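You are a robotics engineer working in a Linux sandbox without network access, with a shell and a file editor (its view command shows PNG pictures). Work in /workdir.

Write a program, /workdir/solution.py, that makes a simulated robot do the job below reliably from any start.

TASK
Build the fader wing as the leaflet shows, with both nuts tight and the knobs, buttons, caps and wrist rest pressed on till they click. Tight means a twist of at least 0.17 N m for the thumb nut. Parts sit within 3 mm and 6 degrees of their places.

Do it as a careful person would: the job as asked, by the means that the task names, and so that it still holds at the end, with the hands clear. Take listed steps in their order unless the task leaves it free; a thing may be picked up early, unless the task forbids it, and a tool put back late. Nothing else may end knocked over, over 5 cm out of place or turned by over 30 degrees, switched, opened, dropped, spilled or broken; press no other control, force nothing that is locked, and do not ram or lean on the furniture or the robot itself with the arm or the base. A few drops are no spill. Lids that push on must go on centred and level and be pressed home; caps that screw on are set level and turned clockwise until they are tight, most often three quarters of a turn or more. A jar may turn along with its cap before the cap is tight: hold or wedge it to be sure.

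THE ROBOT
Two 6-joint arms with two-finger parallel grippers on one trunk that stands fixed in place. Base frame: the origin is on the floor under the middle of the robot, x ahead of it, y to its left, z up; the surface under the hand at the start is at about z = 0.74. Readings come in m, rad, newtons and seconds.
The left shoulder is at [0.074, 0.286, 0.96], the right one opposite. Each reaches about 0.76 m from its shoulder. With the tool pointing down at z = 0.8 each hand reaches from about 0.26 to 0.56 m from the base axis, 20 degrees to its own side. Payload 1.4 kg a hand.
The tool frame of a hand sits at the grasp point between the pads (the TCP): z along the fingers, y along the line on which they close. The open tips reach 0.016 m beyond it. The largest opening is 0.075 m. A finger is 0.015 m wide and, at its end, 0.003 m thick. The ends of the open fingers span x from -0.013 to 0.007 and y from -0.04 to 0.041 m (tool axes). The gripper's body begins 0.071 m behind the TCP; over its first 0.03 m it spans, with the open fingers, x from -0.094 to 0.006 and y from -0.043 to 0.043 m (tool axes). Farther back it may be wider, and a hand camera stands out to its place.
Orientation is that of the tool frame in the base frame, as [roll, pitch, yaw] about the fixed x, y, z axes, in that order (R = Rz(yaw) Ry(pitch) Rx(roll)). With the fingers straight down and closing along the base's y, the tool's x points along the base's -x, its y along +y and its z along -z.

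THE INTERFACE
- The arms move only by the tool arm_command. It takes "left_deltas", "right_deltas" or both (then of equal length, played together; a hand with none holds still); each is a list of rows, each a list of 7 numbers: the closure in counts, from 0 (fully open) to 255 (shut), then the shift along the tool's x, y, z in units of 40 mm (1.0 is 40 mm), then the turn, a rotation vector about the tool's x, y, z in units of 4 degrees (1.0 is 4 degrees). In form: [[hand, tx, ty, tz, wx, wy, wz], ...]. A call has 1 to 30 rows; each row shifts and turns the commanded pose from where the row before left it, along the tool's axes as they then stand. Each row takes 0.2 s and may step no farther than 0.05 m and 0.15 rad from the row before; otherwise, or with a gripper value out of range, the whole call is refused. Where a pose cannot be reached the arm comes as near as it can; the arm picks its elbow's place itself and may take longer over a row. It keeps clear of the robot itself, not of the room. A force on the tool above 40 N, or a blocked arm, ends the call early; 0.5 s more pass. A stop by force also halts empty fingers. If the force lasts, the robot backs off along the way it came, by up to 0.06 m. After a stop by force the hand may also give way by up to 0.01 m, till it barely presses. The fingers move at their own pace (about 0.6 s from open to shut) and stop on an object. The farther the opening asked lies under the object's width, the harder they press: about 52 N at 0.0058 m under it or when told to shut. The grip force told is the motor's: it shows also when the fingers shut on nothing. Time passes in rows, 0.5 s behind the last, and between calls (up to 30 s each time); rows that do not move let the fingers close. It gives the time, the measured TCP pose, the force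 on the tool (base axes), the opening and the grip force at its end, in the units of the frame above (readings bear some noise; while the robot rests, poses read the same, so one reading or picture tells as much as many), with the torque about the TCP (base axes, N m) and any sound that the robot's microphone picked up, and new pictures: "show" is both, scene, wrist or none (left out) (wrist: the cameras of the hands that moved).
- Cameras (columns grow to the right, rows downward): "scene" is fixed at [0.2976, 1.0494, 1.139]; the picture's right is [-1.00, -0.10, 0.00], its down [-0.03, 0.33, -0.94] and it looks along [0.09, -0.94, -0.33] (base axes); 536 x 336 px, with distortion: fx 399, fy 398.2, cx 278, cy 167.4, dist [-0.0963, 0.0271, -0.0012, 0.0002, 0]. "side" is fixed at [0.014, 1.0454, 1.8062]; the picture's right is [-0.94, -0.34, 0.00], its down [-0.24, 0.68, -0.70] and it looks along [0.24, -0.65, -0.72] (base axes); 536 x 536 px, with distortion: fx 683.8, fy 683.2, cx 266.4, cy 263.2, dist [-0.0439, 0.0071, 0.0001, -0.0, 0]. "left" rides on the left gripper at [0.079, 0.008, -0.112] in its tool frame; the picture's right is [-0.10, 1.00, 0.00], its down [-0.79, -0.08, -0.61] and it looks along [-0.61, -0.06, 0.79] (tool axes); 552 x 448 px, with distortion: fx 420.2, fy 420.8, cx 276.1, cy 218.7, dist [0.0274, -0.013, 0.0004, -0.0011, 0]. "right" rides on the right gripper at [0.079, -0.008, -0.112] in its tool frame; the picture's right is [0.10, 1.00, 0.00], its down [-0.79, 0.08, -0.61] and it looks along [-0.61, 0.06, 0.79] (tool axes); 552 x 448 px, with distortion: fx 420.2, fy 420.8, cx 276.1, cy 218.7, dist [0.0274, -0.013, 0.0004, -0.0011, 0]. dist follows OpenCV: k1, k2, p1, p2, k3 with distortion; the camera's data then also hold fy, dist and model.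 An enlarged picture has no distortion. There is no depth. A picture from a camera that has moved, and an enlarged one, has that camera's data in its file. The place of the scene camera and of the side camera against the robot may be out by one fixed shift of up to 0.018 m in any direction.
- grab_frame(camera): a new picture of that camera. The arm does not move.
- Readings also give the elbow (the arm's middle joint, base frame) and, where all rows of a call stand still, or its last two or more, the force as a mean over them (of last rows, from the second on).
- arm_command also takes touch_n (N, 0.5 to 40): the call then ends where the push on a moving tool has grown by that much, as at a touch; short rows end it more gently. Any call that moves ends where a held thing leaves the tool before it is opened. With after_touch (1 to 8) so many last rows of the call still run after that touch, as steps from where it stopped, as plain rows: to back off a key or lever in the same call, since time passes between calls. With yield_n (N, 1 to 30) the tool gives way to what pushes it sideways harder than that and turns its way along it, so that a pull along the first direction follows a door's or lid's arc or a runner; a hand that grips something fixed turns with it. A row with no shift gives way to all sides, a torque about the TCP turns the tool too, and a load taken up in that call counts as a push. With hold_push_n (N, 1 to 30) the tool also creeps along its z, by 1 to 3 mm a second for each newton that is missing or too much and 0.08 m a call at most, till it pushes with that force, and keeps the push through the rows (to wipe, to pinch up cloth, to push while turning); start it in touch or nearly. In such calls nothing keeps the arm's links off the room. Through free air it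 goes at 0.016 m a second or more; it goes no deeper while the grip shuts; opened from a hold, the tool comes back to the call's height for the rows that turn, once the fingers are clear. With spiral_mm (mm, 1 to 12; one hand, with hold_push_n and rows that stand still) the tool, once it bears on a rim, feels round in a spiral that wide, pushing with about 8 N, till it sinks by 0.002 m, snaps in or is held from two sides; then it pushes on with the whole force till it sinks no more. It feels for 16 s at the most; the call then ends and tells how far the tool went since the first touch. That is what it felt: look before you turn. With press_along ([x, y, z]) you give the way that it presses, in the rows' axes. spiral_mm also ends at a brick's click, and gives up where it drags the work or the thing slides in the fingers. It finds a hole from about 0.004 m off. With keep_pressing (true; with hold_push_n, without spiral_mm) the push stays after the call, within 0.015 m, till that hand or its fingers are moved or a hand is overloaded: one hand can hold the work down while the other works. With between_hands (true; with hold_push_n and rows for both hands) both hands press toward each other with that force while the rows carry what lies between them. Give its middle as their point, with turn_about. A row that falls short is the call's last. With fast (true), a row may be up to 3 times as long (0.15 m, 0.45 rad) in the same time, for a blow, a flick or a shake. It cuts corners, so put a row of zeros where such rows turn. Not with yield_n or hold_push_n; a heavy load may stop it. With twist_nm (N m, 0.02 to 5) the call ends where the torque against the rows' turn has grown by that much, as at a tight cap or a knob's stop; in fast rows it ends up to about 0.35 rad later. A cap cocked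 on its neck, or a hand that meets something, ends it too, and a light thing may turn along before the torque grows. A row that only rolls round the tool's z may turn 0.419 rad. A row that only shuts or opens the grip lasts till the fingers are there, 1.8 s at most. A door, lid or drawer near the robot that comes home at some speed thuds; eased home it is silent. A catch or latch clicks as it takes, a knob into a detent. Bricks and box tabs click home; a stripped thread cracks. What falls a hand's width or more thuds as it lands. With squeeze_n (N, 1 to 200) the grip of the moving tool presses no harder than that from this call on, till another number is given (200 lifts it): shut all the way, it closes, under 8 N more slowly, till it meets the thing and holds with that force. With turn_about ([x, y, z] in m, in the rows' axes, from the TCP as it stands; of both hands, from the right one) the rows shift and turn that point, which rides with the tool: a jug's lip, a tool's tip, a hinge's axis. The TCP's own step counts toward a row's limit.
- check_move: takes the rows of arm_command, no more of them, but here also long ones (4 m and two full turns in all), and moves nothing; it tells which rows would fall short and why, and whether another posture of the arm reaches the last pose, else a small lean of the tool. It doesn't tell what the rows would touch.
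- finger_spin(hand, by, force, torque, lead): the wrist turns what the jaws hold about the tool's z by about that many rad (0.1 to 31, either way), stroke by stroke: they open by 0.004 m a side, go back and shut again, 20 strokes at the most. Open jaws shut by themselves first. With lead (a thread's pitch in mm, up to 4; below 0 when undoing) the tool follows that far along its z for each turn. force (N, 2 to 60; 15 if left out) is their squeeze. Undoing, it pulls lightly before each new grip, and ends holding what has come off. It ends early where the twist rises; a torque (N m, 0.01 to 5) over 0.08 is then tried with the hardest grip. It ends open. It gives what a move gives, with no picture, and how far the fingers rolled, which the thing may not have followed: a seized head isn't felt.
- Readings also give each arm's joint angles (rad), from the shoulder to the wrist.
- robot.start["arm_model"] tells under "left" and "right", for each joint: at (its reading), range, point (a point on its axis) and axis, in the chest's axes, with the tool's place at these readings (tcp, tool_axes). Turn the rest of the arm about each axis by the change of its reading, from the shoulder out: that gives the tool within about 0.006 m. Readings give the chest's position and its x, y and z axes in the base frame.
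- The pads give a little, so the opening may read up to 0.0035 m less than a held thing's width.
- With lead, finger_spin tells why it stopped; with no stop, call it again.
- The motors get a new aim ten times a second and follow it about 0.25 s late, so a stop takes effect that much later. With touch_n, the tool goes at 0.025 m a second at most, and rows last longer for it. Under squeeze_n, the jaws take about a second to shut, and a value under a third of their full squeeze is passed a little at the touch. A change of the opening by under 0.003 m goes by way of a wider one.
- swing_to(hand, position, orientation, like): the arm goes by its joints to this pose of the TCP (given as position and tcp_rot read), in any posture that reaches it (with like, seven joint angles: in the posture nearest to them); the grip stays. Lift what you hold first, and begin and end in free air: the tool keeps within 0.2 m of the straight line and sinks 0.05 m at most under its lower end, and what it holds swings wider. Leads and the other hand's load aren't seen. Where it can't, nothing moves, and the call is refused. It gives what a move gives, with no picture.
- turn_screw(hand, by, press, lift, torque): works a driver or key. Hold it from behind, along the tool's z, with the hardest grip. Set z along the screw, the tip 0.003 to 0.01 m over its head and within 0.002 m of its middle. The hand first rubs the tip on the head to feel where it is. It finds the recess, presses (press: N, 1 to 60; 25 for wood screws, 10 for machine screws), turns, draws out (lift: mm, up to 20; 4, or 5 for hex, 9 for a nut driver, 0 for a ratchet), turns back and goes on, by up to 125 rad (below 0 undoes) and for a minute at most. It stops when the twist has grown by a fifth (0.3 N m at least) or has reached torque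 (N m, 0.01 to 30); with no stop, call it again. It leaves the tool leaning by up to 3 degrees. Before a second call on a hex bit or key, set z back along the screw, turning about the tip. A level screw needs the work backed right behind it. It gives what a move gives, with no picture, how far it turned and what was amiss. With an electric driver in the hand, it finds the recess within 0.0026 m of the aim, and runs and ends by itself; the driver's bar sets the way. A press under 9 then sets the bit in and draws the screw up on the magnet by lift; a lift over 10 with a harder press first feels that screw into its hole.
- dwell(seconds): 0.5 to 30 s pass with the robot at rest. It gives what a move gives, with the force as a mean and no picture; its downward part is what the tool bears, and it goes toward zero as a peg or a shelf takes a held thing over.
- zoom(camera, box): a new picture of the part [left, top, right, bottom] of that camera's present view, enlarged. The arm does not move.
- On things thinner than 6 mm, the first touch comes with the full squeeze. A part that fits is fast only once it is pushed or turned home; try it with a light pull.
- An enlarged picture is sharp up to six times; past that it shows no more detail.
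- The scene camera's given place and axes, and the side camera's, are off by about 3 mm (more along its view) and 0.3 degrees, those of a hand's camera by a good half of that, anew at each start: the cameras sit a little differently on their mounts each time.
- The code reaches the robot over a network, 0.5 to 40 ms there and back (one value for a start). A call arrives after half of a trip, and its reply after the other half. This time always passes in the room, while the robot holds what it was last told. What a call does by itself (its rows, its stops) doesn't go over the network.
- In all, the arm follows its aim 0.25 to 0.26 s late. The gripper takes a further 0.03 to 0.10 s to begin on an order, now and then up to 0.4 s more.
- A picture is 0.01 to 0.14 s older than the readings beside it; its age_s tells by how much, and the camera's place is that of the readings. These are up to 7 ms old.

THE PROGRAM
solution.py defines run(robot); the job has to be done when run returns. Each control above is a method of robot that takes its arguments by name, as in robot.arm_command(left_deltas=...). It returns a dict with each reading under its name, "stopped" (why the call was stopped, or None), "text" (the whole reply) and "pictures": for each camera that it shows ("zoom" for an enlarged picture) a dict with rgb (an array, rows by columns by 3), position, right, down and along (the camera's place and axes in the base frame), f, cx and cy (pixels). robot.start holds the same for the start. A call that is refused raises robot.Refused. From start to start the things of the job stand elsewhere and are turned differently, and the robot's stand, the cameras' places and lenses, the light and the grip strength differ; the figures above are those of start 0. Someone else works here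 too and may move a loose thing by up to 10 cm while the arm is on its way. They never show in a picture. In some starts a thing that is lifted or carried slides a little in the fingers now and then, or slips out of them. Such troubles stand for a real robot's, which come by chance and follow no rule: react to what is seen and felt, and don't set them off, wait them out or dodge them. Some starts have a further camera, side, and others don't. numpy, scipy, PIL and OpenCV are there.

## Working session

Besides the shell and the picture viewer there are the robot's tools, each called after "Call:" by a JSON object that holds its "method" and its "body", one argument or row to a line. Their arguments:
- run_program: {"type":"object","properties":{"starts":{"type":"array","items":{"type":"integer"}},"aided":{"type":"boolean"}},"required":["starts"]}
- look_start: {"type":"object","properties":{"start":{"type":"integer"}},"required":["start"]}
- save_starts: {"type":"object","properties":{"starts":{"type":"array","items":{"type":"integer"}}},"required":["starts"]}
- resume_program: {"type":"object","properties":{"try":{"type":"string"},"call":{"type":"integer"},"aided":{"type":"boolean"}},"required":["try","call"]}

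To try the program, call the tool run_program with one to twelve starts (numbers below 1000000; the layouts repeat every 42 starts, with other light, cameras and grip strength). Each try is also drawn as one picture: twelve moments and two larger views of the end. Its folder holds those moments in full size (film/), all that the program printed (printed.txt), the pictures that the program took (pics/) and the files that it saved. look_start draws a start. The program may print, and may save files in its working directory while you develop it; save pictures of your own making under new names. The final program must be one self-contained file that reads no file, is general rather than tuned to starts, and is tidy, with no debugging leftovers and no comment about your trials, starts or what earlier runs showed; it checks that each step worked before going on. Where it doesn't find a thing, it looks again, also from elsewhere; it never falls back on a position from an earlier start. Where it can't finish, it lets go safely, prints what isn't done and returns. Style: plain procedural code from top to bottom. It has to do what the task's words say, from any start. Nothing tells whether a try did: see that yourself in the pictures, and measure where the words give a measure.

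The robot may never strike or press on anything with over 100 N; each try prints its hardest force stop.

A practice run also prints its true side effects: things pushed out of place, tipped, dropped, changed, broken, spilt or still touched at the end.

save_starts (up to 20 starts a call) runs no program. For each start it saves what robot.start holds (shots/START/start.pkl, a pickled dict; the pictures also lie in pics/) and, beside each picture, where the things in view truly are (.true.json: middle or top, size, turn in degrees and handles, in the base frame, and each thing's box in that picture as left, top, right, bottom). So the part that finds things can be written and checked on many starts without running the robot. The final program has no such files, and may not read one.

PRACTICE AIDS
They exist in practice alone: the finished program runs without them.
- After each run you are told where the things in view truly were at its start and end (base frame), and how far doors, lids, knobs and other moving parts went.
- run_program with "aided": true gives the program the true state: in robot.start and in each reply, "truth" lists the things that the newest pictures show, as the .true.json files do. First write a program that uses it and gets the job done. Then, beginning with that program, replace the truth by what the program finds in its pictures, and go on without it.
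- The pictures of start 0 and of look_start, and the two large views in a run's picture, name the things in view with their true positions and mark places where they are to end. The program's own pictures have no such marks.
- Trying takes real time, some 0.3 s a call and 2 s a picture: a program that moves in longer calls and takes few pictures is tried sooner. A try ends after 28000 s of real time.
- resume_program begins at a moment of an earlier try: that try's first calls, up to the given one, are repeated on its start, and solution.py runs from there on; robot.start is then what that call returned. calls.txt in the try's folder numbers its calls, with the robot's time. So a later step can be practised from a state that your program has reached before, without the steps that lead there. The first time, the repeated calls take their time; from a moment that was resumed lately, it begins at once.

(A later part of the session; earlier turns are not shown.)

```bash
cd /workdir && cat src/h_work.py
```

```text
# ---------------------------------------------------------------- taking and moving a part

CARRYING = BOARD + 0.105
LAID_ON = ("fader", "plate", "nut")     # the parts that don't click
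TRIES = 25                              # searches and moves for one part
NUT_TWIST = 0.29                        # N m, well over the 0.17 asked for, as the joints' friction blurs it


def sight_board(world, view):
    """Corrects the place of the board's edge, where a view shows it."""
    beside = {**view, "covered": view["covered"] | explained(world, view, False)}
    seen, score = track(beside, BOARD_EDGE, world["bench"], 0.005, (0.004, 0.004, 1e-4, 1e-4, 1e-4, 1e-4))
    note("  board", float(score), (seen[:3, 3] - world["bench"][:3, 3]) * 1000, level=2)
    if score > 0.6:
        world["bench"] = shifted(world["bench"], (seen[:3, 3] - world["bench"][:3, 3]) * [1, 1, 0])
        map_ground(world)


def follow(world, view, part, reach):
    """Fits a listed part again, near where it was. Gives its pose and a score."""
    shape, span = KINDS[part["kind"]]["shape"], KINDS[part["kind"]]["span"]
    guesses = [turned(part["pose"], Z * step * 0.008 / span, middle_of(shape, part["pose"])) for step in range(-3, 4)]
    return max((refit(world, view, part["kind"], guess, 0.0015 + span / 80) for guess in slide(view, shape, guesses, reach)[:2]),
               key=lambda fit: fit[1])


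def relocate(world, view, part, reach):
    """Fits a listed part again, as it lay or else in any other way. Gives its pose and a score."""
    kind = part["kind"]
    frame, score = follow(world, view, part, reach)
    if KINDS[kind]["span"] < 0.1 or kind == "wrist rest" or (kind == "fader" and score < 0.72):
        yaws = heading(frame[:3, 1]) + np.radians([90, -90]) if kind == "wrist rest" else None
        other = recognise(world, view, kind, carry(frame if score > 0.5 else part["pose"], landmark(kind)), yaws)
        frame, score = other if other[1] > score + 0.05 else (frame, score)
    note("locate", kind, float(score), np.r_[difference(part["pose"], frame)] * 1000, "tilt", int(np.degrees(np.arccos(np.clip(frame[2, 2], -1, 1)))))
    keep("fit", name=kind, pose=frame, view=view["n"], score=score)  #dev
    return frame, score


def locate_on_chassis(world, arm, part):
    """Looks at a part that lies loose on the chassis. Tells if it is there."""
    place = inv(world["chassis"]) @ part["pose"]
    view = sight_chassis(world, arm, part["kind"], part["pose"]) or look(arm)
    part["pose"] = world["chassis"] @ place
    part["pose"], score = max((track(view, KINDS[part["kind"]]["shape"], guess, 0.002, (0.003,) * 3 + (0.1,) * 3, 800)
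                               for guess in (part["pose"], relocate(world, view, part, 0.01)[0])), key=lambda fit: fit[1])
    note("on chassis", float(score), np.r_[difference(world["chassis"] @ place, part["pose"])] * 1000)
    keep("fit", name=part["kind"], pose=part["pose"], view=view["n"], score=score)  #dev
    return score > 0.55


def locate(world, arm, part):
    """Looks at a part from just above it and corrects the map around it and the hand's height. Tells if it is there."""
    shape, span = (KINDS[part["kind"]][key] for key in ("shape", "span"))
    if on_chassis(world, middle_of(shape, part["pose"])):
        return locate_on_chassis(world, arm, part)
    for reach in (0.013, 0.035):
        view = look(arm, middle_of(shape, part["pose"]), span + 2 * reach)
        sight_board(world, view)
        frame, score = relocate(world, view, part, reach)
        if score > max(0.74 - 0.06 * world["misses"], 0.52):
            break
    else:
        world["misses"] += 1
        return False
    sag = -Z * np.clip(clearance(world["ground"], surface_points(shape, frame)), -0.004, 0.004)
    note("  sag", sag[2] * 1000)
    arm["base"], view["camera"], part["pose"] = (shifted(each, sag) for each in (arm["base"], view["camera"], frame))
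    sight_board(world, view)
    for other in world["parts"]:
        shape = KINDS[other["kind"]]["shape"]
        near = norm((other["pose"] - part["pose"])[:3, 3]) < span + 0.05
        if other is not part and near and in_view(view, carry(other["pose"], shape["corners"])).mean() > 0.6:
            frame, score = follow(world, view, other, 0.006)
            frame = stand(world, view, shape, frame)
            if score > 0.75 and norm(middle_of(shape, frame) - middle_of(shape, other["pose"])) < 0.008:
                other["pose"] = frame
    return True


def approach(world, move):
    """Brings the open hand over the part and plans the move anew from what it sees there. Gives that move, or None."""
    arm, part = take_arm(world, move["arm"]["side"]), move["part"]
    for _ in range(4):
        planned = move["tool"]
        obstacles = obstacle_map(world)
        height = max(0.035, 0.008 - clearance(np.where(obstacles > CARRYING, TABLE, obstacles), hand_at(planned, 0.06)))
        arm["closure"] = 50
        if not (robot_allows(arm, planned) and travel(arm, shifted(planned, height * way_up(planned)), CARRYING, obstacles)):
            arm["shunned"] += [planned] * 4
            return None
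        DEV["tag"] = "pre " + part["kind"]  #dev
        if not locate(world, arm, part):
            strike_off(world, part)
            return None
        move = plan_move(world, arm, part, move["make_goals"], move["skews"], planned)
        if move["cost"] == np.inf:
            return None
        if norm(difference(planned, move["tool"])[1]) < 0.4:
            return move
    return None


def grip(world, move):
    """Grips the part and lifts it. Gives the hold, with the part's pose in the tool's frame, or None."""
    arm, part = move["arm"], move["part"]
    shape, start = KINDS[part["kind"]]["shape"], tool_pose(arm)
    tool = move["tool"] @ pose(position=-Y * arm["pad_middle"])
    set_opening(arm, move["opening"])
    path = [shifted(tool, way_up(tool) * height) for height in (0.03, 0.022, 0.016, 0.01, 0.005, 0.001)]
    if move["narrow"]:
        glide(arm, *path[:3])
        line_up(arm, pose(), path[2], (0.7 * MM, 2.5 * MM, 0.03))
    glide(arm, *path[3 * move["narrow"]:])
    miss = line_up(arm, pose(), tool, (1.2 * MM, 1.2 * MM, 0.04))
    if miss < 0.004:
        set_opening(arm, 0)
    note("grip", miss * 1000, "opening", move["opening"] * 1000, "width", arm["width"] * 1000, move["grasp"]["width"] * 1000)
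    if miss >= 0.004 or arm["width"] < min(move["grasp"]["width"], 0.013) - 0.003:
        set_opening(arm, move["opening"])
        glide(arm, path[0], start)
        arm["shunned"].append(tool)
        part["score"] -= 0.2
        return None
    held = inv(tool_pose(arm)) @ part["pose"]
    squaring = swing_between((held @ move["grasp"]["tool"])[:3, 1], Y)
    choices = [turned(held, squaring * share, PAD) for share in np.linspace(1, 0, 11 if norm(squaring) > 0.2 else 1)]
    held = min(choices, key=lambda choice: abs(np.ptp(carry(choice, shape["corners"])[:, 1]) - arm["width"] - MM))
    point = carry(move["grasp"]["tool"], PAD)
    hold = {"kind": part["kind"], "width": arm["width"], "point": point,
            "pose": shifted(held, Y * (arm["pad_middle"] - carry(held, point)))}
    strike_off(world, part)
    set_load(arm, KINDS[part["kind"]].get("weight", 0))
    glide(arm, shifted(tool, Z * 0.025), step=0.005)
    if still_held(arm, hold) and height_over(arm, tool) > 0.01:
        return hold
    note("not lifted", arm["width"] * 1000, height_over(arm, tool) * 1000)
    let_go(arm, 0.004)
    return None


def still_held(arm, hold):
    return arm["width"] > min(hold["width"], 0.013) - 0.004


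def sight_held(arm, hold):
    """Corrects how the part sits in the fingers, where it may have slid or swung. Gives the view."""
    shape, span = KINDS[hold["kind"]]["shape"], KINDS[hold["kind"]]["span"]
    view = look(arm, (tool_pose(arm) @ hold["pose"])[:3, 3], span)
    believed, slack = view["tool"] @ hold["pose"], (0.002, 0.002, 0.0006, 0.03, 0.03, 0.03)
    frame, score = track(view, shape, believed, 0.002, slack, 800)
    if score < 0.75:
        swings = np.sinh(np.linspace(-2.5, 2.5, 31)) / 4
        guesses = [turned(believed, view["tool"][:3, 1] * angle, carry(view["tool"], PAD)) for angle in swings]
        fits = [track(view, shape, guess, 0.002, np.multiply(slack, 3), 800) for guess in slide(view, shape, guesses, 0.012)[:4]]
        frame, score = max((frame, score + 0.08), *fits, key=lambda fit: fit[1])
    note("  held", float(score), np.r_[difference(hold["pose"], inv(view["tool"]) @ frame)] * 1000, "width", arm["width"] * 1000)
    keep("fit", name=hold["kind"], pose=frame, view=view["n"], score=score)  #dev
    if score > 0.5:
        hold["pose"] = inv(view["tool"]) @ frame
    if score > 0.75:
        arm["pad_middle"] += 0.4 * (np.clip(carry(hold["pose"], hold["point"])[1], -0.003, 0.003) - arm["pad_middle"])
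    return view


def let_go(arm, gap):
    """Opens the fingers by a gap on each side and draws them off the part."""
    set_load(arm, 0)
    set_opening(arm, arm["width"] + 2 * gap + MM)
    tool = tool_pose(arm)
    glide(arm, shifted(tool, way_up(tool) * 0.02), shifted(tool, way_up(tool) * 0.02 + Z * 0.02))


def set_aside(world, move, hold):
    """Sets the held part down at a free place on the board, from which it is easier to take."""
    arm, shape, obstacles = move["arm"], KINDS[hold["kind"]]["shape"], obstacle_map(world)
    DEV["tag"] = "held " + hold["kind"]  #dev
    if still_held(arm, hold):
        sight_held(arm, hold)
    goals = board_goals(world, arm, {"kind": hold["kind"], "pose": tool_pose(arm) @ hold["pose"]}, obstacles)
    cost, gap, goal = best_goal(arm, obstacles, {"tool": inv(hold["pose"]), "width": arm["width"]}, goals)
    if cost == np.inf:
        gap, goal = move["gap"], move["goal"]
    note("aside", float(cost), goal[:3, 3] * 1000, "tilt", int(np.degrees(np.arccos(np.clip(goal[2, 2], -1, 1)))))
    travel(arm, shifted(goal @ inv(hold["pose"]), Z * 0.02), CARRYING, obstacles)
    if still_held(arm, hold):
        sight_held(arm, hold)
        tool = goal @ inv(hold["pose"])
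        tool = shifted(tool, Z * max(0, MM - clearance(obstacles, hand_at(tool, arm["width"] + 2 * gap))))
        glide(arm, tool, step=0.004)
        line_up(arm, pose(), tool, (5 * MM, 0.8 * MM, 0.2))
        axis = np.abs(goal[2, :3]).argmax()
        goal = turned(goal, swing_between(goal[:3, axis] * np.sign(goal[2, axis]), Z), goal[:3, 3])
        goal = shifted(goal, -Z * clearance(world["ground"], surface_points(shape, goal)))
        world["parts"].append({"kind": hold["kind"], "pose": goal, "score": 1.5})
    let_go(arm, gap)


# ---------------------------------------------------------------- fitting a part

def assembly_shape(world):
    """The chassis with all that is fitted to it."""
    pieces = [(CHASSIS, pose()), *((KINDS[kind]["shape"], seat) for kind, seat in world["fitted"])]
    return make_shape(*([carry(seat, item * MM) / MM for shape, seat in pieces for item in shape[key]]
                        for key in ("solids", "marks")))


def sight_chassis(world, arm, kind, frame):
    """Corrects the chassis's place and the hand's height from a view around a part. Gives that view, or None."""
    for span, reach in ((max(KINDS[kind]["span"], 0.11), 0), (1, 0.03), (1, 0.12)):
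        view = look(arm, frame[:3, 3], span)
        mask = cv2.dilate(np.uint8(silhouette(view, KINDS[kind]["shape"]["solids"], frame)), np.ones((7, 7))) > 0
        beside, guesses = {**view, "covered": view["covered"] | mask}, [world["chassis"]]
        if reach:
            guesses = [world["chassis"] @ pose(turn(Z * yaw), shift) for yaw in np.arange(-3, 3.1, 0.5) * reach
                       for shift in block(*[(-reach / 2, 0, reach / 2)] * 2, [0])]
            guesses = [track(beside, world["assembly"], guess, 0.01, (0.02, 0.02, 0.02, 0.2, 0.2, 0.1), 1500)[0]
                       for guess in slide(beside, world["assembly"], guesses, reach / 2)[:4]]
        seen, score = max((track(beside, world["assembly"], guess, 0.004, (0.004, 0.004, 0.002, 0.003, 0.003, 0.01), 2500)
                           for guess in guesses), key=lambda fit: fit[1])
        note("  chassis", float(score), np.r_[difference(world["chassis"], seen)] * 1000)
        keep("fit", name="assembly", fitted=list(world["fitted"]), pose=seen, view=view["n"], score=score)  #dev
        if score > 0.55 and seen[2, 2] > 0.999 and abs(seen[2, 3] - BOARD) < 0.008:
            world["chassis"] = pose(turn(Z * heading(seen[:3, 0])), [*seen[:2, 3], BOARD])
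            correction = world["chassis"] @ inv(seen)
            arm["base"], view["camera"] = correction @ arm["base"], correction @ view["camera"]
            return view
    return None


def sight_stem(world, view, hold, seat):
    """The seat of a small part, corrected by where a view shows the stem that it goes onto."""
    stem, frame = STEMS.get(hold["kind"].split()[-1]), world["chassis"] @ pose(position=seat[:3, 3])
    if stem is None:
        return seat
    view["covered"] |= silhouette(view, KINDS[hold["kind"]]["shape"]["solids"], shifted(view["tool"] @ hold["pose"], -Z * MM))
    seen, score = track(view, stem, frame, 0.0012, (0.0005, 0.0005, 1e-5, 1e-4, 1e-4, 1e-4))
    note("  stem", float(score), (seen[:3, 3] - frame[:3, 3]) * 1000)
    keep("fit", name="stem " + hold["kind"].split()[-1], pose=seen, view=view["n"], score=score)  #dev
    return pose(seat[:3, :3], carry(inv(world["chassis"]), seen[:3, 3])) if score > 0.6 else seat


def entry_height(kind):
    """How far the hand goes down with a part after it has met what guides it."""
    return (KINDS[kind]["mouth"] - KINDS[kind].get("short", 0)) * MM


def aim_at_seat(world, arm, hold, planned, aside):
    """Lines the held part up just over its seat and dips it. Gives the tool's pose for the seated part, or None."""
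    kind = hold["kind"]
    mouth = entry_height(kind)
    tolerance = np.array([0.35 * MM, 1.5 * MM, 0.005 if KINDS[kind]["span"] > 0.1 else 0.01 * KINDS[kind]["turns"]])
    DEV["tag"] = "hover " + kind  #dev
    if not still_held(arm, hold) or not (kind == "plate" or sight_chassis(world, arm, kind, tool_pose(arm) @ hold["pose"])):
        return None
    entry = shifted(sight_stem(world, sight_held(arm, hold), hold, planned), aside + Z * mouth)
    tool, off_the_ledge = world["chassis"] @ entry @ inv(hold["pose"]), world["chassis"][:3, 0] * (kind == "fader")
    glide(arm, shifted(tool, Z * max(0.012, 0.028 - mouth) + 0.004 * off_the_ledge), shifted(tool, Z * 0.005 + 0.002 * X), step=0.006)
    line_up(arm, hold["pose"], world["chassis"] @ entry, tolerance * [3, 1, 2], 0.004)
    DEV["tag"] = "near " + kind  #dev
    if kind != "plate":
        sight_chassis(world, arm, kind, tool_pose(arm) @ hold["pose"])
    line_up(arm, hold["pose"], world["chassis"] @ entry, tolerance, 0.0037)
    tool = world["chassis"] @ entry @ inv(hold["pose"])
    dip(arm, height_over(arm, tool) + 0.003)
    return shifted(tool, -Z * mouth)


def wiggle(arm, tool, height):
    """Sways the held part ever wider under a light push till it has sunk to a height over its seat. Tells if it has."""
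    for sway in (1.8, 2.5, 3.2):
        if "snap" not in arm["heard"]:
            press(arm, tool, 2, sway, 15)
        note("  wiggled", np.r_[difference(tool, tool_pose(arm))] * 1000, arm["heard"])
        if height_over(arm, tool) < height or "snap" in arm["heard"]:
            return True
    return False


def press_home(arm, tool):
    """Presses ever harder until there is a click."""
    for force in (6, 13, 20, 28):
        if "snap" not in arm["heard"]:
            press(arm, tool, force)
            note("  pressed", force, np.r_[difference(tool, tool_pose(arm))] * 1000, arm["heard"])


def insert(world, move, hold):
    """Carries the held part to its seat and works it in. Tells whether it went in."""
    arm, kind, planned = move["arm"], hold["kind"], inv(world["chassis"]) @ move["goal"]
    mouth = entry_height(kind)
    hover, entered = Z * max(mouth + 0.014, 0.032), mouth - 0.0032
    above_seat = shifted(move["goal"] @ inv(hold["pose"]), hover)
    if not any(still_held(arm, hold) and travel(arm, above_seat, CARRYING + 0.015, obstacle_map(world)) for _ in range(2)):
        return False
    arm["heard"] = ""
    for attempt, aside in enumerate((0, 0, 0.8, 0.8, 0.8)):
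        tool = aim_at_seat(world, arm, hold, planned, turn(Z * 2.1 * attempt) @ X * aside * MM)
        if tool is None:
            return False
        note("dipped", attempt, np.r_[difference(tool, tool_pose(arm))] * 1000)
        if not wiggle(arm, tool, entered) and (attempt or kind == "plate"):
            feel_round(arm)
            note("  felt", np.r_[difference(tool, tool_pose(arm))] * 1000, arm["heard"])
        if "snap" in arm["heard"]:
            return True
        if height_over(arm, tool) < entered:
            if height_over(arm, tool) > 0.003:
                glide(arm, tool, step=0.003)
            if kind in LAID_ON:
                wiggle(arm, tool, 0.0012)
            else:
                press_home(arm, tool)
            return True
        glide(arm, shifted(tool, Z * mouth), shifted(tool, hover))
    return False


def round_nut(arm, point, yaw):
    """The upright tool with a point between its pads, turned by yaw from the way in which the arm reaches there."""
    axes = leaning(arm, point, yaw / DEGREE, 0)
    return pose(axes, point - axes @ (PAD - 0.0015 * X))


def stroke(arm, point, last, **options):
    """Turns the hand about a point between its pads, as far as a yaw."""
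    first = heading(turn(-Z * heading(point - arm["foot"])) @ -tool_pose(arm)[:3, 0])
    yaws = [first, *np.linspace(first, last, int(abs(last - first) / 0.135) + 2)]
    drive(arm, [joints_for(arm, round_nut(arm, point, yaw)) for yaw in yaws], **options)
    note("  stroke", np.r_[difference(round_nut(arm, point, last), tool_pose(arm))] * 1000, arm["width"] * 1000, level=1 if last < 0 else 2)


def bears_twist(arm):
    """Twists the gripped nut with the wrist's motor, again while it gives. Tells whether it comes to bear that."""
    for _ in range(15):
        send(arm, [at_ease(arm) + [0, 0, 0, 0, 0, 0.052]] * 3)
        twist = (STIFFNESS * (arm["aim"] - arm["joints"] - 1.3 * arm["friction"]))[5]
        note("  twist", float(twist), arm["joints"][5], arm["reply"]["left_moment"][2], arm["width"] * 1000, arm["heard"])
        if not 0.09 < twist < NUT_TWIST:
            break
    return twist >= NUT_TWIST and arm["width"] > 0.017


def tighten(arm, seat):
    """Screws the held nut down its stud, stroke by stroke. Tells whether it got tight."""
    stroke(arm, seat + 0.0175 * Z, -1.85)
    for _ in range(24):
        set_opening(arm, 0.045)
        stroke(arm, seat + 0.0125 * Z, 1.85)
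        renew_aim(arm, arm["aim"])
        line_up(arm, pose(), round_nut(arm, seat + 0.0125 * Z, 1.85), (1.5 * MM, 2.5 * MM, 1))
        set_opening(arm, 0)
        if bears_twist(arm):
            return True
        stroke(arm, seat + 0.011 * Z, -1.85, squeeze_n=18, twist_nm=0.12)
    return False


def inspect(world, arm, kind, seat):
    """Looks at a part that was let go at its seat. Gives its pose from the seat, or None if it isn't there."""
    shape = KINDS[kind]["shape"]
    DEV["tag"] = "put " + kind  #dev
    set_opening(arm, 0.07)
    if KINDS[kind]["span"] > 0.2:
        travel(arm, shifted(tool_pose(arm), Z * 0.09), CARRYING)
    view = sight_chassis(world, arm, kind, world["chassis"] @ seat)
    if view is None:
        return None
    frame, score = max((track(view, shape, shifted(world["chassis"] @ seat, Z * height * MM), 0.002,
                              (0.0004, 0.0004, 0.004, 0.02, 0.02, 0.03), 800)
                        for height in np.arange(0, KINDS[kind]["mouth"] + 2, 3)), key=lambda fit: fit[1])
    note("  inspect", float(score), np.r_[difference(world["chassis"] @ seat, frame)] * 1000)
    keep("fit", name=kind, pose=frame, view=view["n"], score=score, camera=view["camera"])  #dev
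    return inv(world["chassis"] @ seat) @ frame if score > 0.45 else None


def press_from_above(world, arm, kind, seat, axes, height):
    """Presses on a part's top with shut fingers until it clicks."""
    top = KINDS[kind]["shape"]["corners"][:, 2].max()
    set_opening(arm, 0.004)
    for along in (0, 0.05, -0.05) if kind == "wrist rest" else (0,):
        if "snap" in arm["heard"]:
            break
        tool = pose(axes, carry(world["chassis"] @ seat, np.array([0, along, top + 0.005])) - axes @ PAD)
        glide(arm, shifted(tool, Z * 0.025), shifted(tool, Z * (height + 0.004)))
        line_up(arm, pose(), shifted(tool, Z * height), (1.5 * MM, 3 * MM, 0.1), 0.003)
        note("from above")
        press_home(arm, tool)
        glide(arm, shifted(tool, Z * 0.03))


def fit_held_part(world, move, hold):
    """Fits the held part and checks that it sits right. Tells whether it does."""
    arm, kind = move["arm"], hold["kind"]
    seat = shifted(inv(world["chassis"]) @ move["goal"], -Z * KINDS[kind].get("short", 0) * MM)
    if not insert(world, move, hold):
        set_aside(world, {**move, "goal": move["part"]["pose"]}, hold)
        return False
    fast = tighten(arm, carry(world["chassis"], seat[:3, 3])) if kind == "nut" else kind in LAID_ON
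    axes = tool_pose(arm)[:3, :3]
    let_go(arm, move["gap"])
    off = inspect(world, arm, kind, seat)
    if kind not in LAID_ON and "snap" not in arm["heard"] and off is not None and off[2, 2] > 0.98:
        press_from_above(world, arm, kind, seat, axes, max(off[2, 3], 0))
        off = inspect(world, arm, kind, seat)
    if kind not in LAID_ON and "snap" in arm["heard"]:
        fast, off = True, pose()
    if off is None:
        return False
    corners = KINDS[kind]["shape"]["corners"]
    note("  off", np.abs(carry(off, corners) - corners).max(0) * 1000, fast)
    if not fast or np.abs(carry(off, corners) - corners).max() > 0.0027:
        world["parts"].append({"kind": kind, "pose": world["chassis"] @ seat @ off, "score": 2})
        return False
    world["fitted"].append((kind, seat @ pose(turn(Z * heading(off[:3, 0])), off[:3, 3] * [1, 1, 0])))
    world["assembly"] = assembly_shape(world)
    map_ground(world)
    return True


def fit_next_part(world):
    """Finds, takes and fits the part that the leaflet asks for next. Tells whether that worked."""
    kind = SEATS[len(world["fitted"])][0]
    last_seen, searches, world["misses"] = world["chassis"][:3, 3], 0, 0
    for _ in range(TRIES):
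        if len(parts_of(world, kind)) < still_needed(world, kind) and (searches < 2 or not parts_of(world, kind)):
            DEV["tag"] = "again"  #dev
            survey(world, [kind], last_seen, searches % 2 == 1)
            searches += 1
            continue
        move = choose_move(world, kind)
        if move["cost"] == np.inf:
            note("no move")
            world["parts"] = [part for part in world["parts"] if part["kind"] != kind]
            continue
        note("MOVE", move["part"]["kind"], move["arm"]["side"], move["make_goals"].__name__, float(move["cost"]), move["part"]["pose"][:3, 3] * 1000, "z", move["tool"][:3, 2])
        last_seen = move["part"]["pose"][:3, 3]
        if kind == "plate" and move["make_goals"] is seat_goals:
            arm = take_arm(world, "left")
            travel(arm, shifted(move["goal"] @ move["grasp"]["tool"], Z * 0.03), CARRYING)
            sight_chassis(world, arm, "nut", move["goal"])
        move = approach(world, move)
        hold = move and grip(world, move)
        if hold and move["make_goals"] is board_goals:
            set_aside(world, move, hold)
        elif hold and fit_held_part(world, move, hold):
            return True
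    return False


def set_up(robot):
    """Finds the chassis, learns both arms' errors from it and lists the parts. Gives all that is known, or None."""
    world = {"left": new_arm(robot, "left"), "right": new_arm(robot, "right"), "parts": [], "fitted": [], "assembly": CHASSIS}
    chassis = find_chassis(take_arm(world, "left"))
    if chassis is None:
        return None
    world["chassis"] = world["bench"] = chassis = calibrate(world["left"], chassis, 0.05)
    calibrate(take_arm(world, "right"), chassis, 1e-4)
    map_ground(world)
    DEV["tag"] = "survey"  #dev
    for kinds, thorough in itertools.product((["plate"], KINDS), (False, True)):
        if not thorough or any(len(parts_of(world, kind)) < still_needed(world, kind) for kind in kinds):
            survey(world, kinds, carry(chassis, 0.3 * Y), thorough)
    return world
```

```bash
cd /workdir && cat src/b_shapes.py src/g_grasp.py; cat dev/t_fing.py; cat tools/sub.py
```

```text
# ---------------------------------------------------------------- shapes, as sets of convex solids

CHANNELS = (54, 18, -18, -54)


def block(xs, ys, zs):
    return np.array(list(itertools.product(xs, ys, zs)), float)


def post(x, y, half, zs):
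    return block((x - half, x + half), (y - half, y + half), zs)


def lathe(profile, x=0.0, y=0.0, sides=24):
    angles = np.arange(sides) * 2 * np.pi / sides
    return np.vstack([np.c_[x + radius * np.cos(angles), y + radius * np.sin(angles), np.full(sides, z)]
                      for radius, z in profile])


def rounded(corners, radius):
    angles = np.radians([0, 30, 60, 90])
    ball = np.array([[np.cos(a) * np.cos(b), np.sin(a) * np.cos(b), np.sin(b)] for a in angles for b in angles])
    return np.vstack([corner + np.sign(corner - corners.mean(0)) * radius * (ball - 1) for corner in corners])


def patch(xs, ys, z):
    """A rectangle drawn on a surface that faces up."""
    return block(xs, ys, [z])[[0, 2, 3, 1]]


def make_shape(solids, marks=()):
    """Lists the edges and the faces of convex solids, and the edges of flat marks drawn on them."""
    ends, sides, planes = [], [], []
    index, base = [], 0  #dev
    for solid in solids:
        hull = ConvexHull(solid)
        planes.append(np.unique(hull.equations.round(5), axis=0) * [1, 1, 1, MM])
        for k in range(3):
            normals = np.stack([hull.equations[:, :3], hull.equations[hull.neighbors[:, k], :3]], axis=1)
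            real = (hull.neighbors[:, k] > np.arange(len(normals))) & (normals.prod(1).sum(1) < 0.9999)
            ends.append(solid[hull.simplices[real][:, [k - 1, k - 2]]])
            sides.append(normals[real])
            index.append(hull.simplices[real][:, [k - 1, k - 2]] + base)  #dev
        base += len(solid)  #dev
    for mark in marks:
        ends.append(np.stack([mark, np.roll(mark, 1, axis=0)], axis=1))
        sides.append(np.broadcast_to(unit(np.cross(mark[1] - mark[0], mark[2] - mark[1])), ends[-1].shape))
        index.append(np.c_[np.arange(len(mark)), np.roll(np.arange(len(mark)), 1)] + base); base += len(mark)  #dev
    sides = np.vstack(sides)
    flatness = sides.prod(1).sum(1)
    return {"solids": solids, "marks": marks, "corners": np.vstack(solids) * MM, "ends": np.vstack(ends) * MM,
            "sides": sides, "sharp": (flatness < 0.75) | (flatness > 0.9999), "drawn": flatness > 0.9999,
            "index": np.vstack(index),  #dev
            "planes": np.vstack(planes).astype(np.float32), "first_planes": np.cumsum([0, *map(len, planes[:-1])])}


def finger_solids(opening):
    """The two fingers and their slides, in the tool's frame."""
    solids = [block((-95, 7), (-45, 45), (-92, -65))]
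    sections = ((-5, 2.5, 16), (-28, 7, -8), (-48, 17, -30), (-95, 27, -51), (-95, 28, -68))
    for side in (1, -1):
        rings = [block((heel, 7), (side * opening / 2, side * (opening / 2 + thick)), [z]) for heel, thick, z in sections]
        solids += [np.vstack(pair) for pair in zip(rings, rings[1:])]
    return solids


def hand_points(opening):
    """Points all over the hand, with its camera and its motor, in the tool's frame."""
    camera = np.vstack([block([x], (-19, 19), [z]) for x, z in ((5, -108), (5, -150), (89, -108), (103, -127))])
    solids = [*finger_solids(opening), camera, block((-76, -12), (-32, 32), (-200, -92))]
    blends = [np.linspace([1, 0], [0, 1], count) for count in (6, 7, 3)]
    return np.einsum("ai,bj,ck,sijkd->sabcd", *blends, np.reshape(solids, (-1, 2, 2, 2, 3))).reshape(-1, 3) * MM


SHUT_HAND, FINGER_TRAVEL = hand_points(0), hand_points(1000) - hand_points(0)


def hand_at(tool, opening):
    return carry(tool, SHUT_HAND + FINGER_TRAVEL * opening)


def chassis_solids():
    solids = [block((-90.3, 119.2), (-106.7, 106.7), (0, 8.9)), block((-88.8, 116.6), (-79.8, 79.8), (8.9, 10.7)),
              block((-125, -95.8), (-106.7, 106.7), (0, 20.3)), block((-95.8, -90.3), (-106.7, 106.7), (0, 32.5)),
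              block((119.2, 125), (-106.7, 106.7), (0, 32.5))]
    for side in (1, -1):
        solids += [rounded(block((-125, 125), (106.7 * side, 119.2 * side), (0, 35.5)), 3.4),
                   lathe([(6.55, 8.9), (6.55, 33.3)], -20, 90 * side, 6),
                   lathe([(2.9, 33.3), (2.9, 50.7), (1.5, 52)], -20, 90 * side, 12),
                   lathe([(2.9, 20.3), (2.9, 28.9), (1.5, 30.4)], -111.2, 60 * side, 12)]
    for y in CHANNELS:
        solids += [block((-89.4, 28.2), (y + 8.3 * side, y + 11.3 * side), (10.7, 16.2)) for side in (1, -1)]
        solids += [block(xs, (y - 11.3, y + 11.3), (10.7, 16.2)) for xs in ((-89.4, -86.4), (25.2, 28.2))]
        solids += [post(63, y, 4.8, (10.7, 36.4)), post(63, y, 2.4, (36.4, 43)), post(99, y, 6.2, (10.7, 27.1)),
                   lathe([(3.9, 27.1), (3.9, 35.5)], 99, y, 12), lathe([(2.9, 35.5), (2.9, 46.8), (1.5, 48.3)], 99, y, 12)]
    return solids


def plate_marks():
    marks = [patch((4.1, 20), (-74, 74), 19.2), *(lathe([(3.75, 2.5)], -35, y, 12) for y in (90, -90))]
    for y in CHANNELS:
        marks += [patch((-89.3, -12.7), (y - 2.9, y + 2.9), 2.5), patch((5.3, 18.7), (y - 16.5, y + 16.5), 19.2)]
        marks += [patch((x - 6.8, x + 6.8), (y - 6.8, y + 6.8), 2.5) for x in (48, 84)]
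    return marks


CHASSIS = make_shape(chassis_solids(), [patch((1.7, 22), (y - 6.2, y + 6.2), 10.8) for y in CHANNELS])
FADER = make_shape([block((-55, 33.1), (-7.7, 7.7), (0, 21.5)), block((33.1, 55), (-7.7, 7.7), (0, 3.8)),
                    lathe([(7.8, 3.8), (7.8, 17.7)], 45.6), lathe([(5, 17.7), (5, 21.2)], 45.6),
                    block((-20.2, -10.2), (-1.2, 1.2), (21.5, 26.8)), block((-18.7, -11.7), (-1, 1), (26.8, 36.8))],
                   [patch((-42.1, 30.5), (-1.33, 1.33), 21.6)])
CAP = make_shape([rounded(block((-12, 12), (-6.5, 6.5), (0, 14.1)), 1.5)], [patch((-1.05, 1.05), (-6.1, 6.1), 14.25)])
BUTTON = make_shape([rounded(post(0, 0, 8, (0, 13.1)), 1.7)], [patch((-2.8, 2.8), (-2.8, 2.8), -0.1)[::-1]])
KNOB = make_shape([lathe([(8.55, 0), (8.55, 2), (6.5, 5)]), lathe([(7.85, 1), (7.85, 16.8), (6.95, 19)])],
                  [lathe([(3.35, -0.1)], sides=16)[::-1]])
NUT = make_shape([lathe([(7.6, 0), (7.6, 8)]), lathe([(6, 4.8), (11.05, 7.3), (11.05, 16), (10.35, 17.1)])],
                 [lathe([(3.4, 17.2)], sides=16), lathe([(4.5, -0.1)], sides=16)[::-1]])
PLATE = make_shape([block((-109.4, 109.2), (-106.2, 106.2), (0, 2.4)), rounded(block((3.7, 20.4), (-76, 76), (0, 19.1)), 1.5)],
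                   plate_marks())
REST = make_shape([rounded(block((-13, 13), (-100, 100), (0, 21)), 2)],
                  [lathe([(3.4, -0.1)], 0, y, 12)[::-1] for y in (60, -60)])

ROBOT_STAND = [block((-100, 164), (-460, 460), (0, 875))]

# The bench around the chassis: the board, the leaflet's stand, the bins and the wall.
BENCH = [block((-160, 160), (-400, 400), (-9, 0)), block((-400, 600), (-1200, -780), (0, 900)),
         *(block((195 + 20 * k, 600), (-220, 220), (0, 40 + 40 * k)) for k in range(8)),
         *(block((x, 600), (420 * side, 900 * side), (0, top)) for x, top in ((225, 115), (300, 220)) for side in (1, -1))]
BOARD_EDGE = make_shape(BENCH[:1])

# What the small parts go onto, from their seats.
STEMS = {"nut": make_shape([lathe([(2.9, 0), (2.9, 15.7), (1.5, 17)])]),
         "button": make_shape([post(0, 0, 2.4, (-0.1, 6.5))]),
         "knob": make_shape([lathe([(2.9, -1), (2.9, 10.3), (1.5, 11.8)])]),
         "cap": make_shape([block((-3.5, 3.5), (-1, 1), (1, 11))])}


# ---------------------------------------------------------------- choosing how to take a part and where to set it

def obstacle_map(world, but=None):
    return cv2.dilate(height_map(world, loose_things(world, but)), np.ones((3, 3)))


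@functools.cache
def grasps_for(kind):
    """The ways to hold a part: tool poses in its frame, the width between the pads and a cost."""
    turns, grasps = KINDS[kind]["turns"], []
    for number, (point, width, closing) in enumerate(KINDS[kind]["grips"]):
        steps = range(turns if point[0] else 1 if closing[2] else turns // 2)
        backs = (0, 3, 5, 7) if closing[2] else (0, 2, 4)
        for step, side, angle, back in itertools.product(steps, (1, -1), np.arange(56) * 360 / 56, backs):
            ahead = turn(closing * angle * DEGREE) @ np.roll(closing, 1)
            axes = np.c_[np.cross(side * closing, ahead), side * closing, ahead]
            tool = pose(turn(Z * 2 * np.pi * step / turns)) @ pose(axes, (point - back * ahead) * MM - axes @ PAD)
            grasps.append({"tool": tool, "width": width * MM, "cost": 0.04 * back * min(back, 4) + 0.4 * number + 2 * (width < 10)})
    return grasps


def way_up(tool):
    """The direction nearest to straight up in which open fingers slide off what lies between them."""
    return unit(Z - tool[2, 1] * tool[:3, 1])


def effort(arm, obstacles, tool, width, gaps):
    """How awkward a pose is for the hand, infinite if it can't be taken, and the best of the gaps beside the part."""
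    joints = solve_chain(inv(arm["base"]) @ tool) - arm["offsets"]
    margin = min((joints - JOINT_LOW).min(), (JOINT_HIGH - joints).min())
    if margin < 0.07 or tool[2, 2] > -0.4:
        return np.inf, 0
    hand = hand_at(tool, width)
    cost = 1.5 * max(1.25 - joints[2], 0) + 14 * max(0.95 - joints[2], 0) ** 2 + 3 * max(0.25 - margin, 0)
    cost += 2 * (1 + tool[2, 2]) + 0.05 * joints[5] ** 2 + 50 * (0.195 - hand[hand[:, 2] < 0.93, 0].min(initial=0.195))
    room, choices = clearance(obstacles, hand), [(np.inf, 0)]
    for gap in gaps:
        if room > 0.8 * MM:
            room = min(room, clearance(obstacles, hand_at(tool, width + 2 * gap * MM)))
        if room > 0.8 * MM:
            choices.append((cost + 0.3 * max(2.5 - room / MM, 0) + 4 / gap - 4 / gaps[-1], gap * MM))
    return min(choices)


def best_goal(arm, obstacles, grasp, goals):
    """Of the poses in which a held part might be set down, each with its cost, the easiest: cost, gap and pose."""
    best = np.inf, 0, None
    for goal, extra, steepest in goals:
        tool = goal @ grasp["tool"]
        if extra < best[0] and -tool[2, 2] > np.cos(steepest * DEGREE):
            cost, gap = effort(arm, obstacles, tool, grasp["width"], (2.5, 4.5))
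            if cost + extra < best[0]:
                best = cost + extra, gap, goal
    return best


def ways_to_take(arm, obstacles, part, skews):
    """The poses from which an arm can grip a part. A skew rolls, turns and shifts the hand off the square grip."""
    takes = []
    for grasp in grasps_for(part["kind"]):
        square = part["pose"] @ grasp["tool"]
        if square[2, 2] > -0.5 or abs(square[2, 1]) > 0.65:
            continue
        along = unit(np.cross(square[:3, 1], Z))
        corners = carry(part["pose"], KINDS[part["kind"]]["shape"]["corners"])
        for roll, yaw, shift in skews:
            tool = shifted(turned(square, roll * along + yaw * Z, carry(square, PAD)), shift * MM * along)
            width = grasp["width"] + 0.015 * (abs(roll) + abs(yaw))
            if KINDS[part["kind"]]["span"] < 0.1:
                width = np.ptp(corners @ tool[:3, 1])
            cost, gap = effort(arm, obstacles, tool, width, (2, 3.5, 6, 9))
            if cost < np.inf:
                tried = sum(norm(np.r_[difference(tool, other)] / np.repeat([0.02, 0.2], 3)) < 1 for other in arm["shunned"])
                cost += grasp["cost"] + 5 * abs(roll) + 3.5 * abs(yaw) + 0.2 * abs(shift) + 2 * abs(square[2, 1]) + 1.5 * tried
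                takes.append({"cost": cost, "tool": tool, "grasp": grasp, "opening": width + 2 * gap, "narrow": gap < 0.005})
    return takes


def plan_move(world, arm, part, make_goals, skews=((0, 0, 0),), like=None):
    """The easiest way for an arm to take a part so that it can set it down at one of the goals."""
    obstacles = obstacle_map(world, part)
    takes = ways_to_take(arm, obstacles, part, skews)
    goals = make_goals(world, arm, part, obstacles) if takes else []
    for take in takes if like is not None else ():
        take["cost"] += 0.7 * min(norm(take["tool"] - like), 1)
    best = {"cost": np.inf}
    for take in sorted(takes, key=lambda take: take["cost"])[:400]:
        if goals and take["cost"] + goals[0][1] + 0.15 < best["cost"]:
            cost, gap, goal = best_goal(arm, obstacles, take["grasp"], goals)
            if take["cost"] + cost < best["cost"]:
                best = {**take, "cost": take["cost"] + cost, "gap": gap, "goal": goal,
                        "arm": arm, "part": part, "make_goals": make_goals, "skews": skews}
    return best


def seat_goals(world, arm, part, obstacles):
    """The poses in which a part fits the next seat, each with a cost and the steepest lean of the tool."""
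    kind, place = SEATS[len(world["fitted"])]
    turns, raised = KINDS[kind]["turns"], np.add(place, Z * KINDS[kind].get("short", 0)) * MM
    return [(world["chassis"] @ pose(turn(Z * 2 * np.pi * k / turns), raised), 0, KINDS[kind].get("lean", 32))
            for k in range(turns)]


def board_goals(world, arm, part, obstacles):
    """Free places on the board where a part can be set down, upright or at least nearer to it."""
    kind, frame = KINDS[part["kind"]], part["pose"]
    points = np.vstack([kind["shape"]["corners"][::3], kind["shape"]["ends"].mean(1)[::5]]) - middle_of(kind["shape"])
    free = cv2.distanceTransform(np.uint8(np.abs(obstacles - BOARD) < 0.001), cv2.DIST_L2, 3) * MM
    spots = carry(world["bench"], block(range(-140, 141, 20), range(-380, 381, 20), [0]) * MM)
    spots = spots[map_at(free, spots) > 0.02]
    far = sum(np.abs(norm(spots[:, :2] - foot[:2], axis=1) - 0.36) for foot in (arm["foot"], *[world["left"]["foot"]] * 2))
    righting = swing_between(frame[:3, 2], Z)
    if frame[2, 2] < -0.6:
        righting = swing_between(frame[:3, int(part["kind"] != "wrist rest")], Z)
    turns = [(righting, 0)]
    if norm(righting) > 0.3:
        turns += [(righting - unit(righting) * share * kind["topple"] * DEGREE, 0.9 * share) for share in (0.5, 1)]
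        turns += [(0 * Z, 4)]
    goals = []
    for (vector, extra), yaw in itertools.product(turns, np.radians(np.arange(0, 360, 20))):
        rotation = turn(Z * yaw) @ turn(vector) @ frame[:3, :3]
        spread = points @ rotation.T
        room = map_at(free, spots[:, None] + spread).min(1)
        askew = abs(np.angle(np.exp(1j * kind["turns"] * heading(world["chassis"][:3, :3].T @ rotation[:, 0])))) / kind["turns"]
        for plenty in (0.025, 0.06):
            costs = 2 * far + 30 * np.maximum(plenty - room, 0)
            if room[costs.argmin()] > 0.008:
                position = spots[costs.argmin()] - Z * spread[:, 2].min() - rotation @ middle_of(kind["shape"])
                goals.append((pose(rotation, position), extra + 2 * far[costs.argmin()] + 0.5 * askew * (kind["span"] > 0.1), 64))
    return sorted(goals, key=lambda goal: goal[1])


def choose_move(world, kind):
    """The next move toward fitting a part: straight to its seat, else to a better place, else clearing its neighbours."""
    parts, arms = parts_of(world, kind), (world["left"], world["right"])
    moves = [plan_move(world, world["left"], part, seat_goals) for part in parts]
    if min(move["cost"] for move in moves) > 2.2:
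        moves += [plan_move(world, arm, part, board_goals) for part in parts for arm in arms]
    if min(move["cost"] for move in moves) > 4:
        skews = [(0.28, 0, 0), (-0.28, 0, 0), (0, 0.7, 0), (0, -0.7, 0), *itertools.product([0], (0, 0.35, -0.35), (0, 2.5, -2.5))]
        moves += [plan_move(world, arm, part, board_goals, skews) for part in parts for arm in arms]
    if min(move["cost"] for move in moves) == np.inf:
        near = [other for other in world["parts"] if other["kind"] not in (kind, "plate")
                and any(norm(other["pose"][:3, 3] - part["pose"][:3, 3]) < 0.08 for part in parts)]
        moves += [plan_move(world, arm, other, board_goals) for other in near for arm in arms]
    return min(moves, key=lambda move: move["cost"] + 1.5 * (move.get("make_goals") is board_goals))


exec(open('/workdir/dev/off.py').read())
out=[]
for run in sorted(glob.glob('/workdir/runs/02[012]_start*')):
    R=records(run); st=[e for e in R if e['kind']=='state']
    for side in('left','right'):
        E=[e for e in R if e['kind']=='view' and e['tag']=='cal' and e['view']['side']==side]
        later=[e for e in R if e['kind']=='view' and e['tag']!='cal' and e['view']['side']==side][0]['view']
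        V=[load_view(run,e) for e in E]; v=dict(V[0]); v['rgb']=np.max([w['rgb'] for w in V],0)
        v['read']=inv(V[0]['tool'])@V[0]['camera']; v['camera']=inv(later['tool'])@later['camera']; v['tool']=pose(); v['covered']=v['covered']&False; v['name']=run[-10:]+side[0]; out.append(v)
pickle.dump(out,open('/tmp/fing.pkl','wb')); print(len(out),out[0]['width'])
ims=[]
for v in [o for o in out if 'start7' in o['name']]:
    sh=make_shape(finger_solids(75.1)[1:]); im=draw(v,[(sh,pose())],2.2,v['name']); ims.append(im[430:800,250:1050])
mont(ims,1)
def sub(f,*pairs):
    f='/workdir/'+f; s=open(f).read()
    for a,b in zip(pairs[::2],pairs[1::2]):
        assert s.count(a)==1,(s.count(a),a); s=s.replace(a,b)
    open(f,'w').write(s)
def redef(f,name,text):
    import re
    f='/workdir/'+f; s=open(f).read()
    m=re.search(r'^def %s\(.*?(?=\n\n\n|\Z)'%name,s,re.S|re.M); assert m,name
    s=s[:m.start()]+(text.strip('\n')+(s[m.end():] or '\n') if text.strip() else s[m.end()+3:]); open(f,'w').write(s)
```

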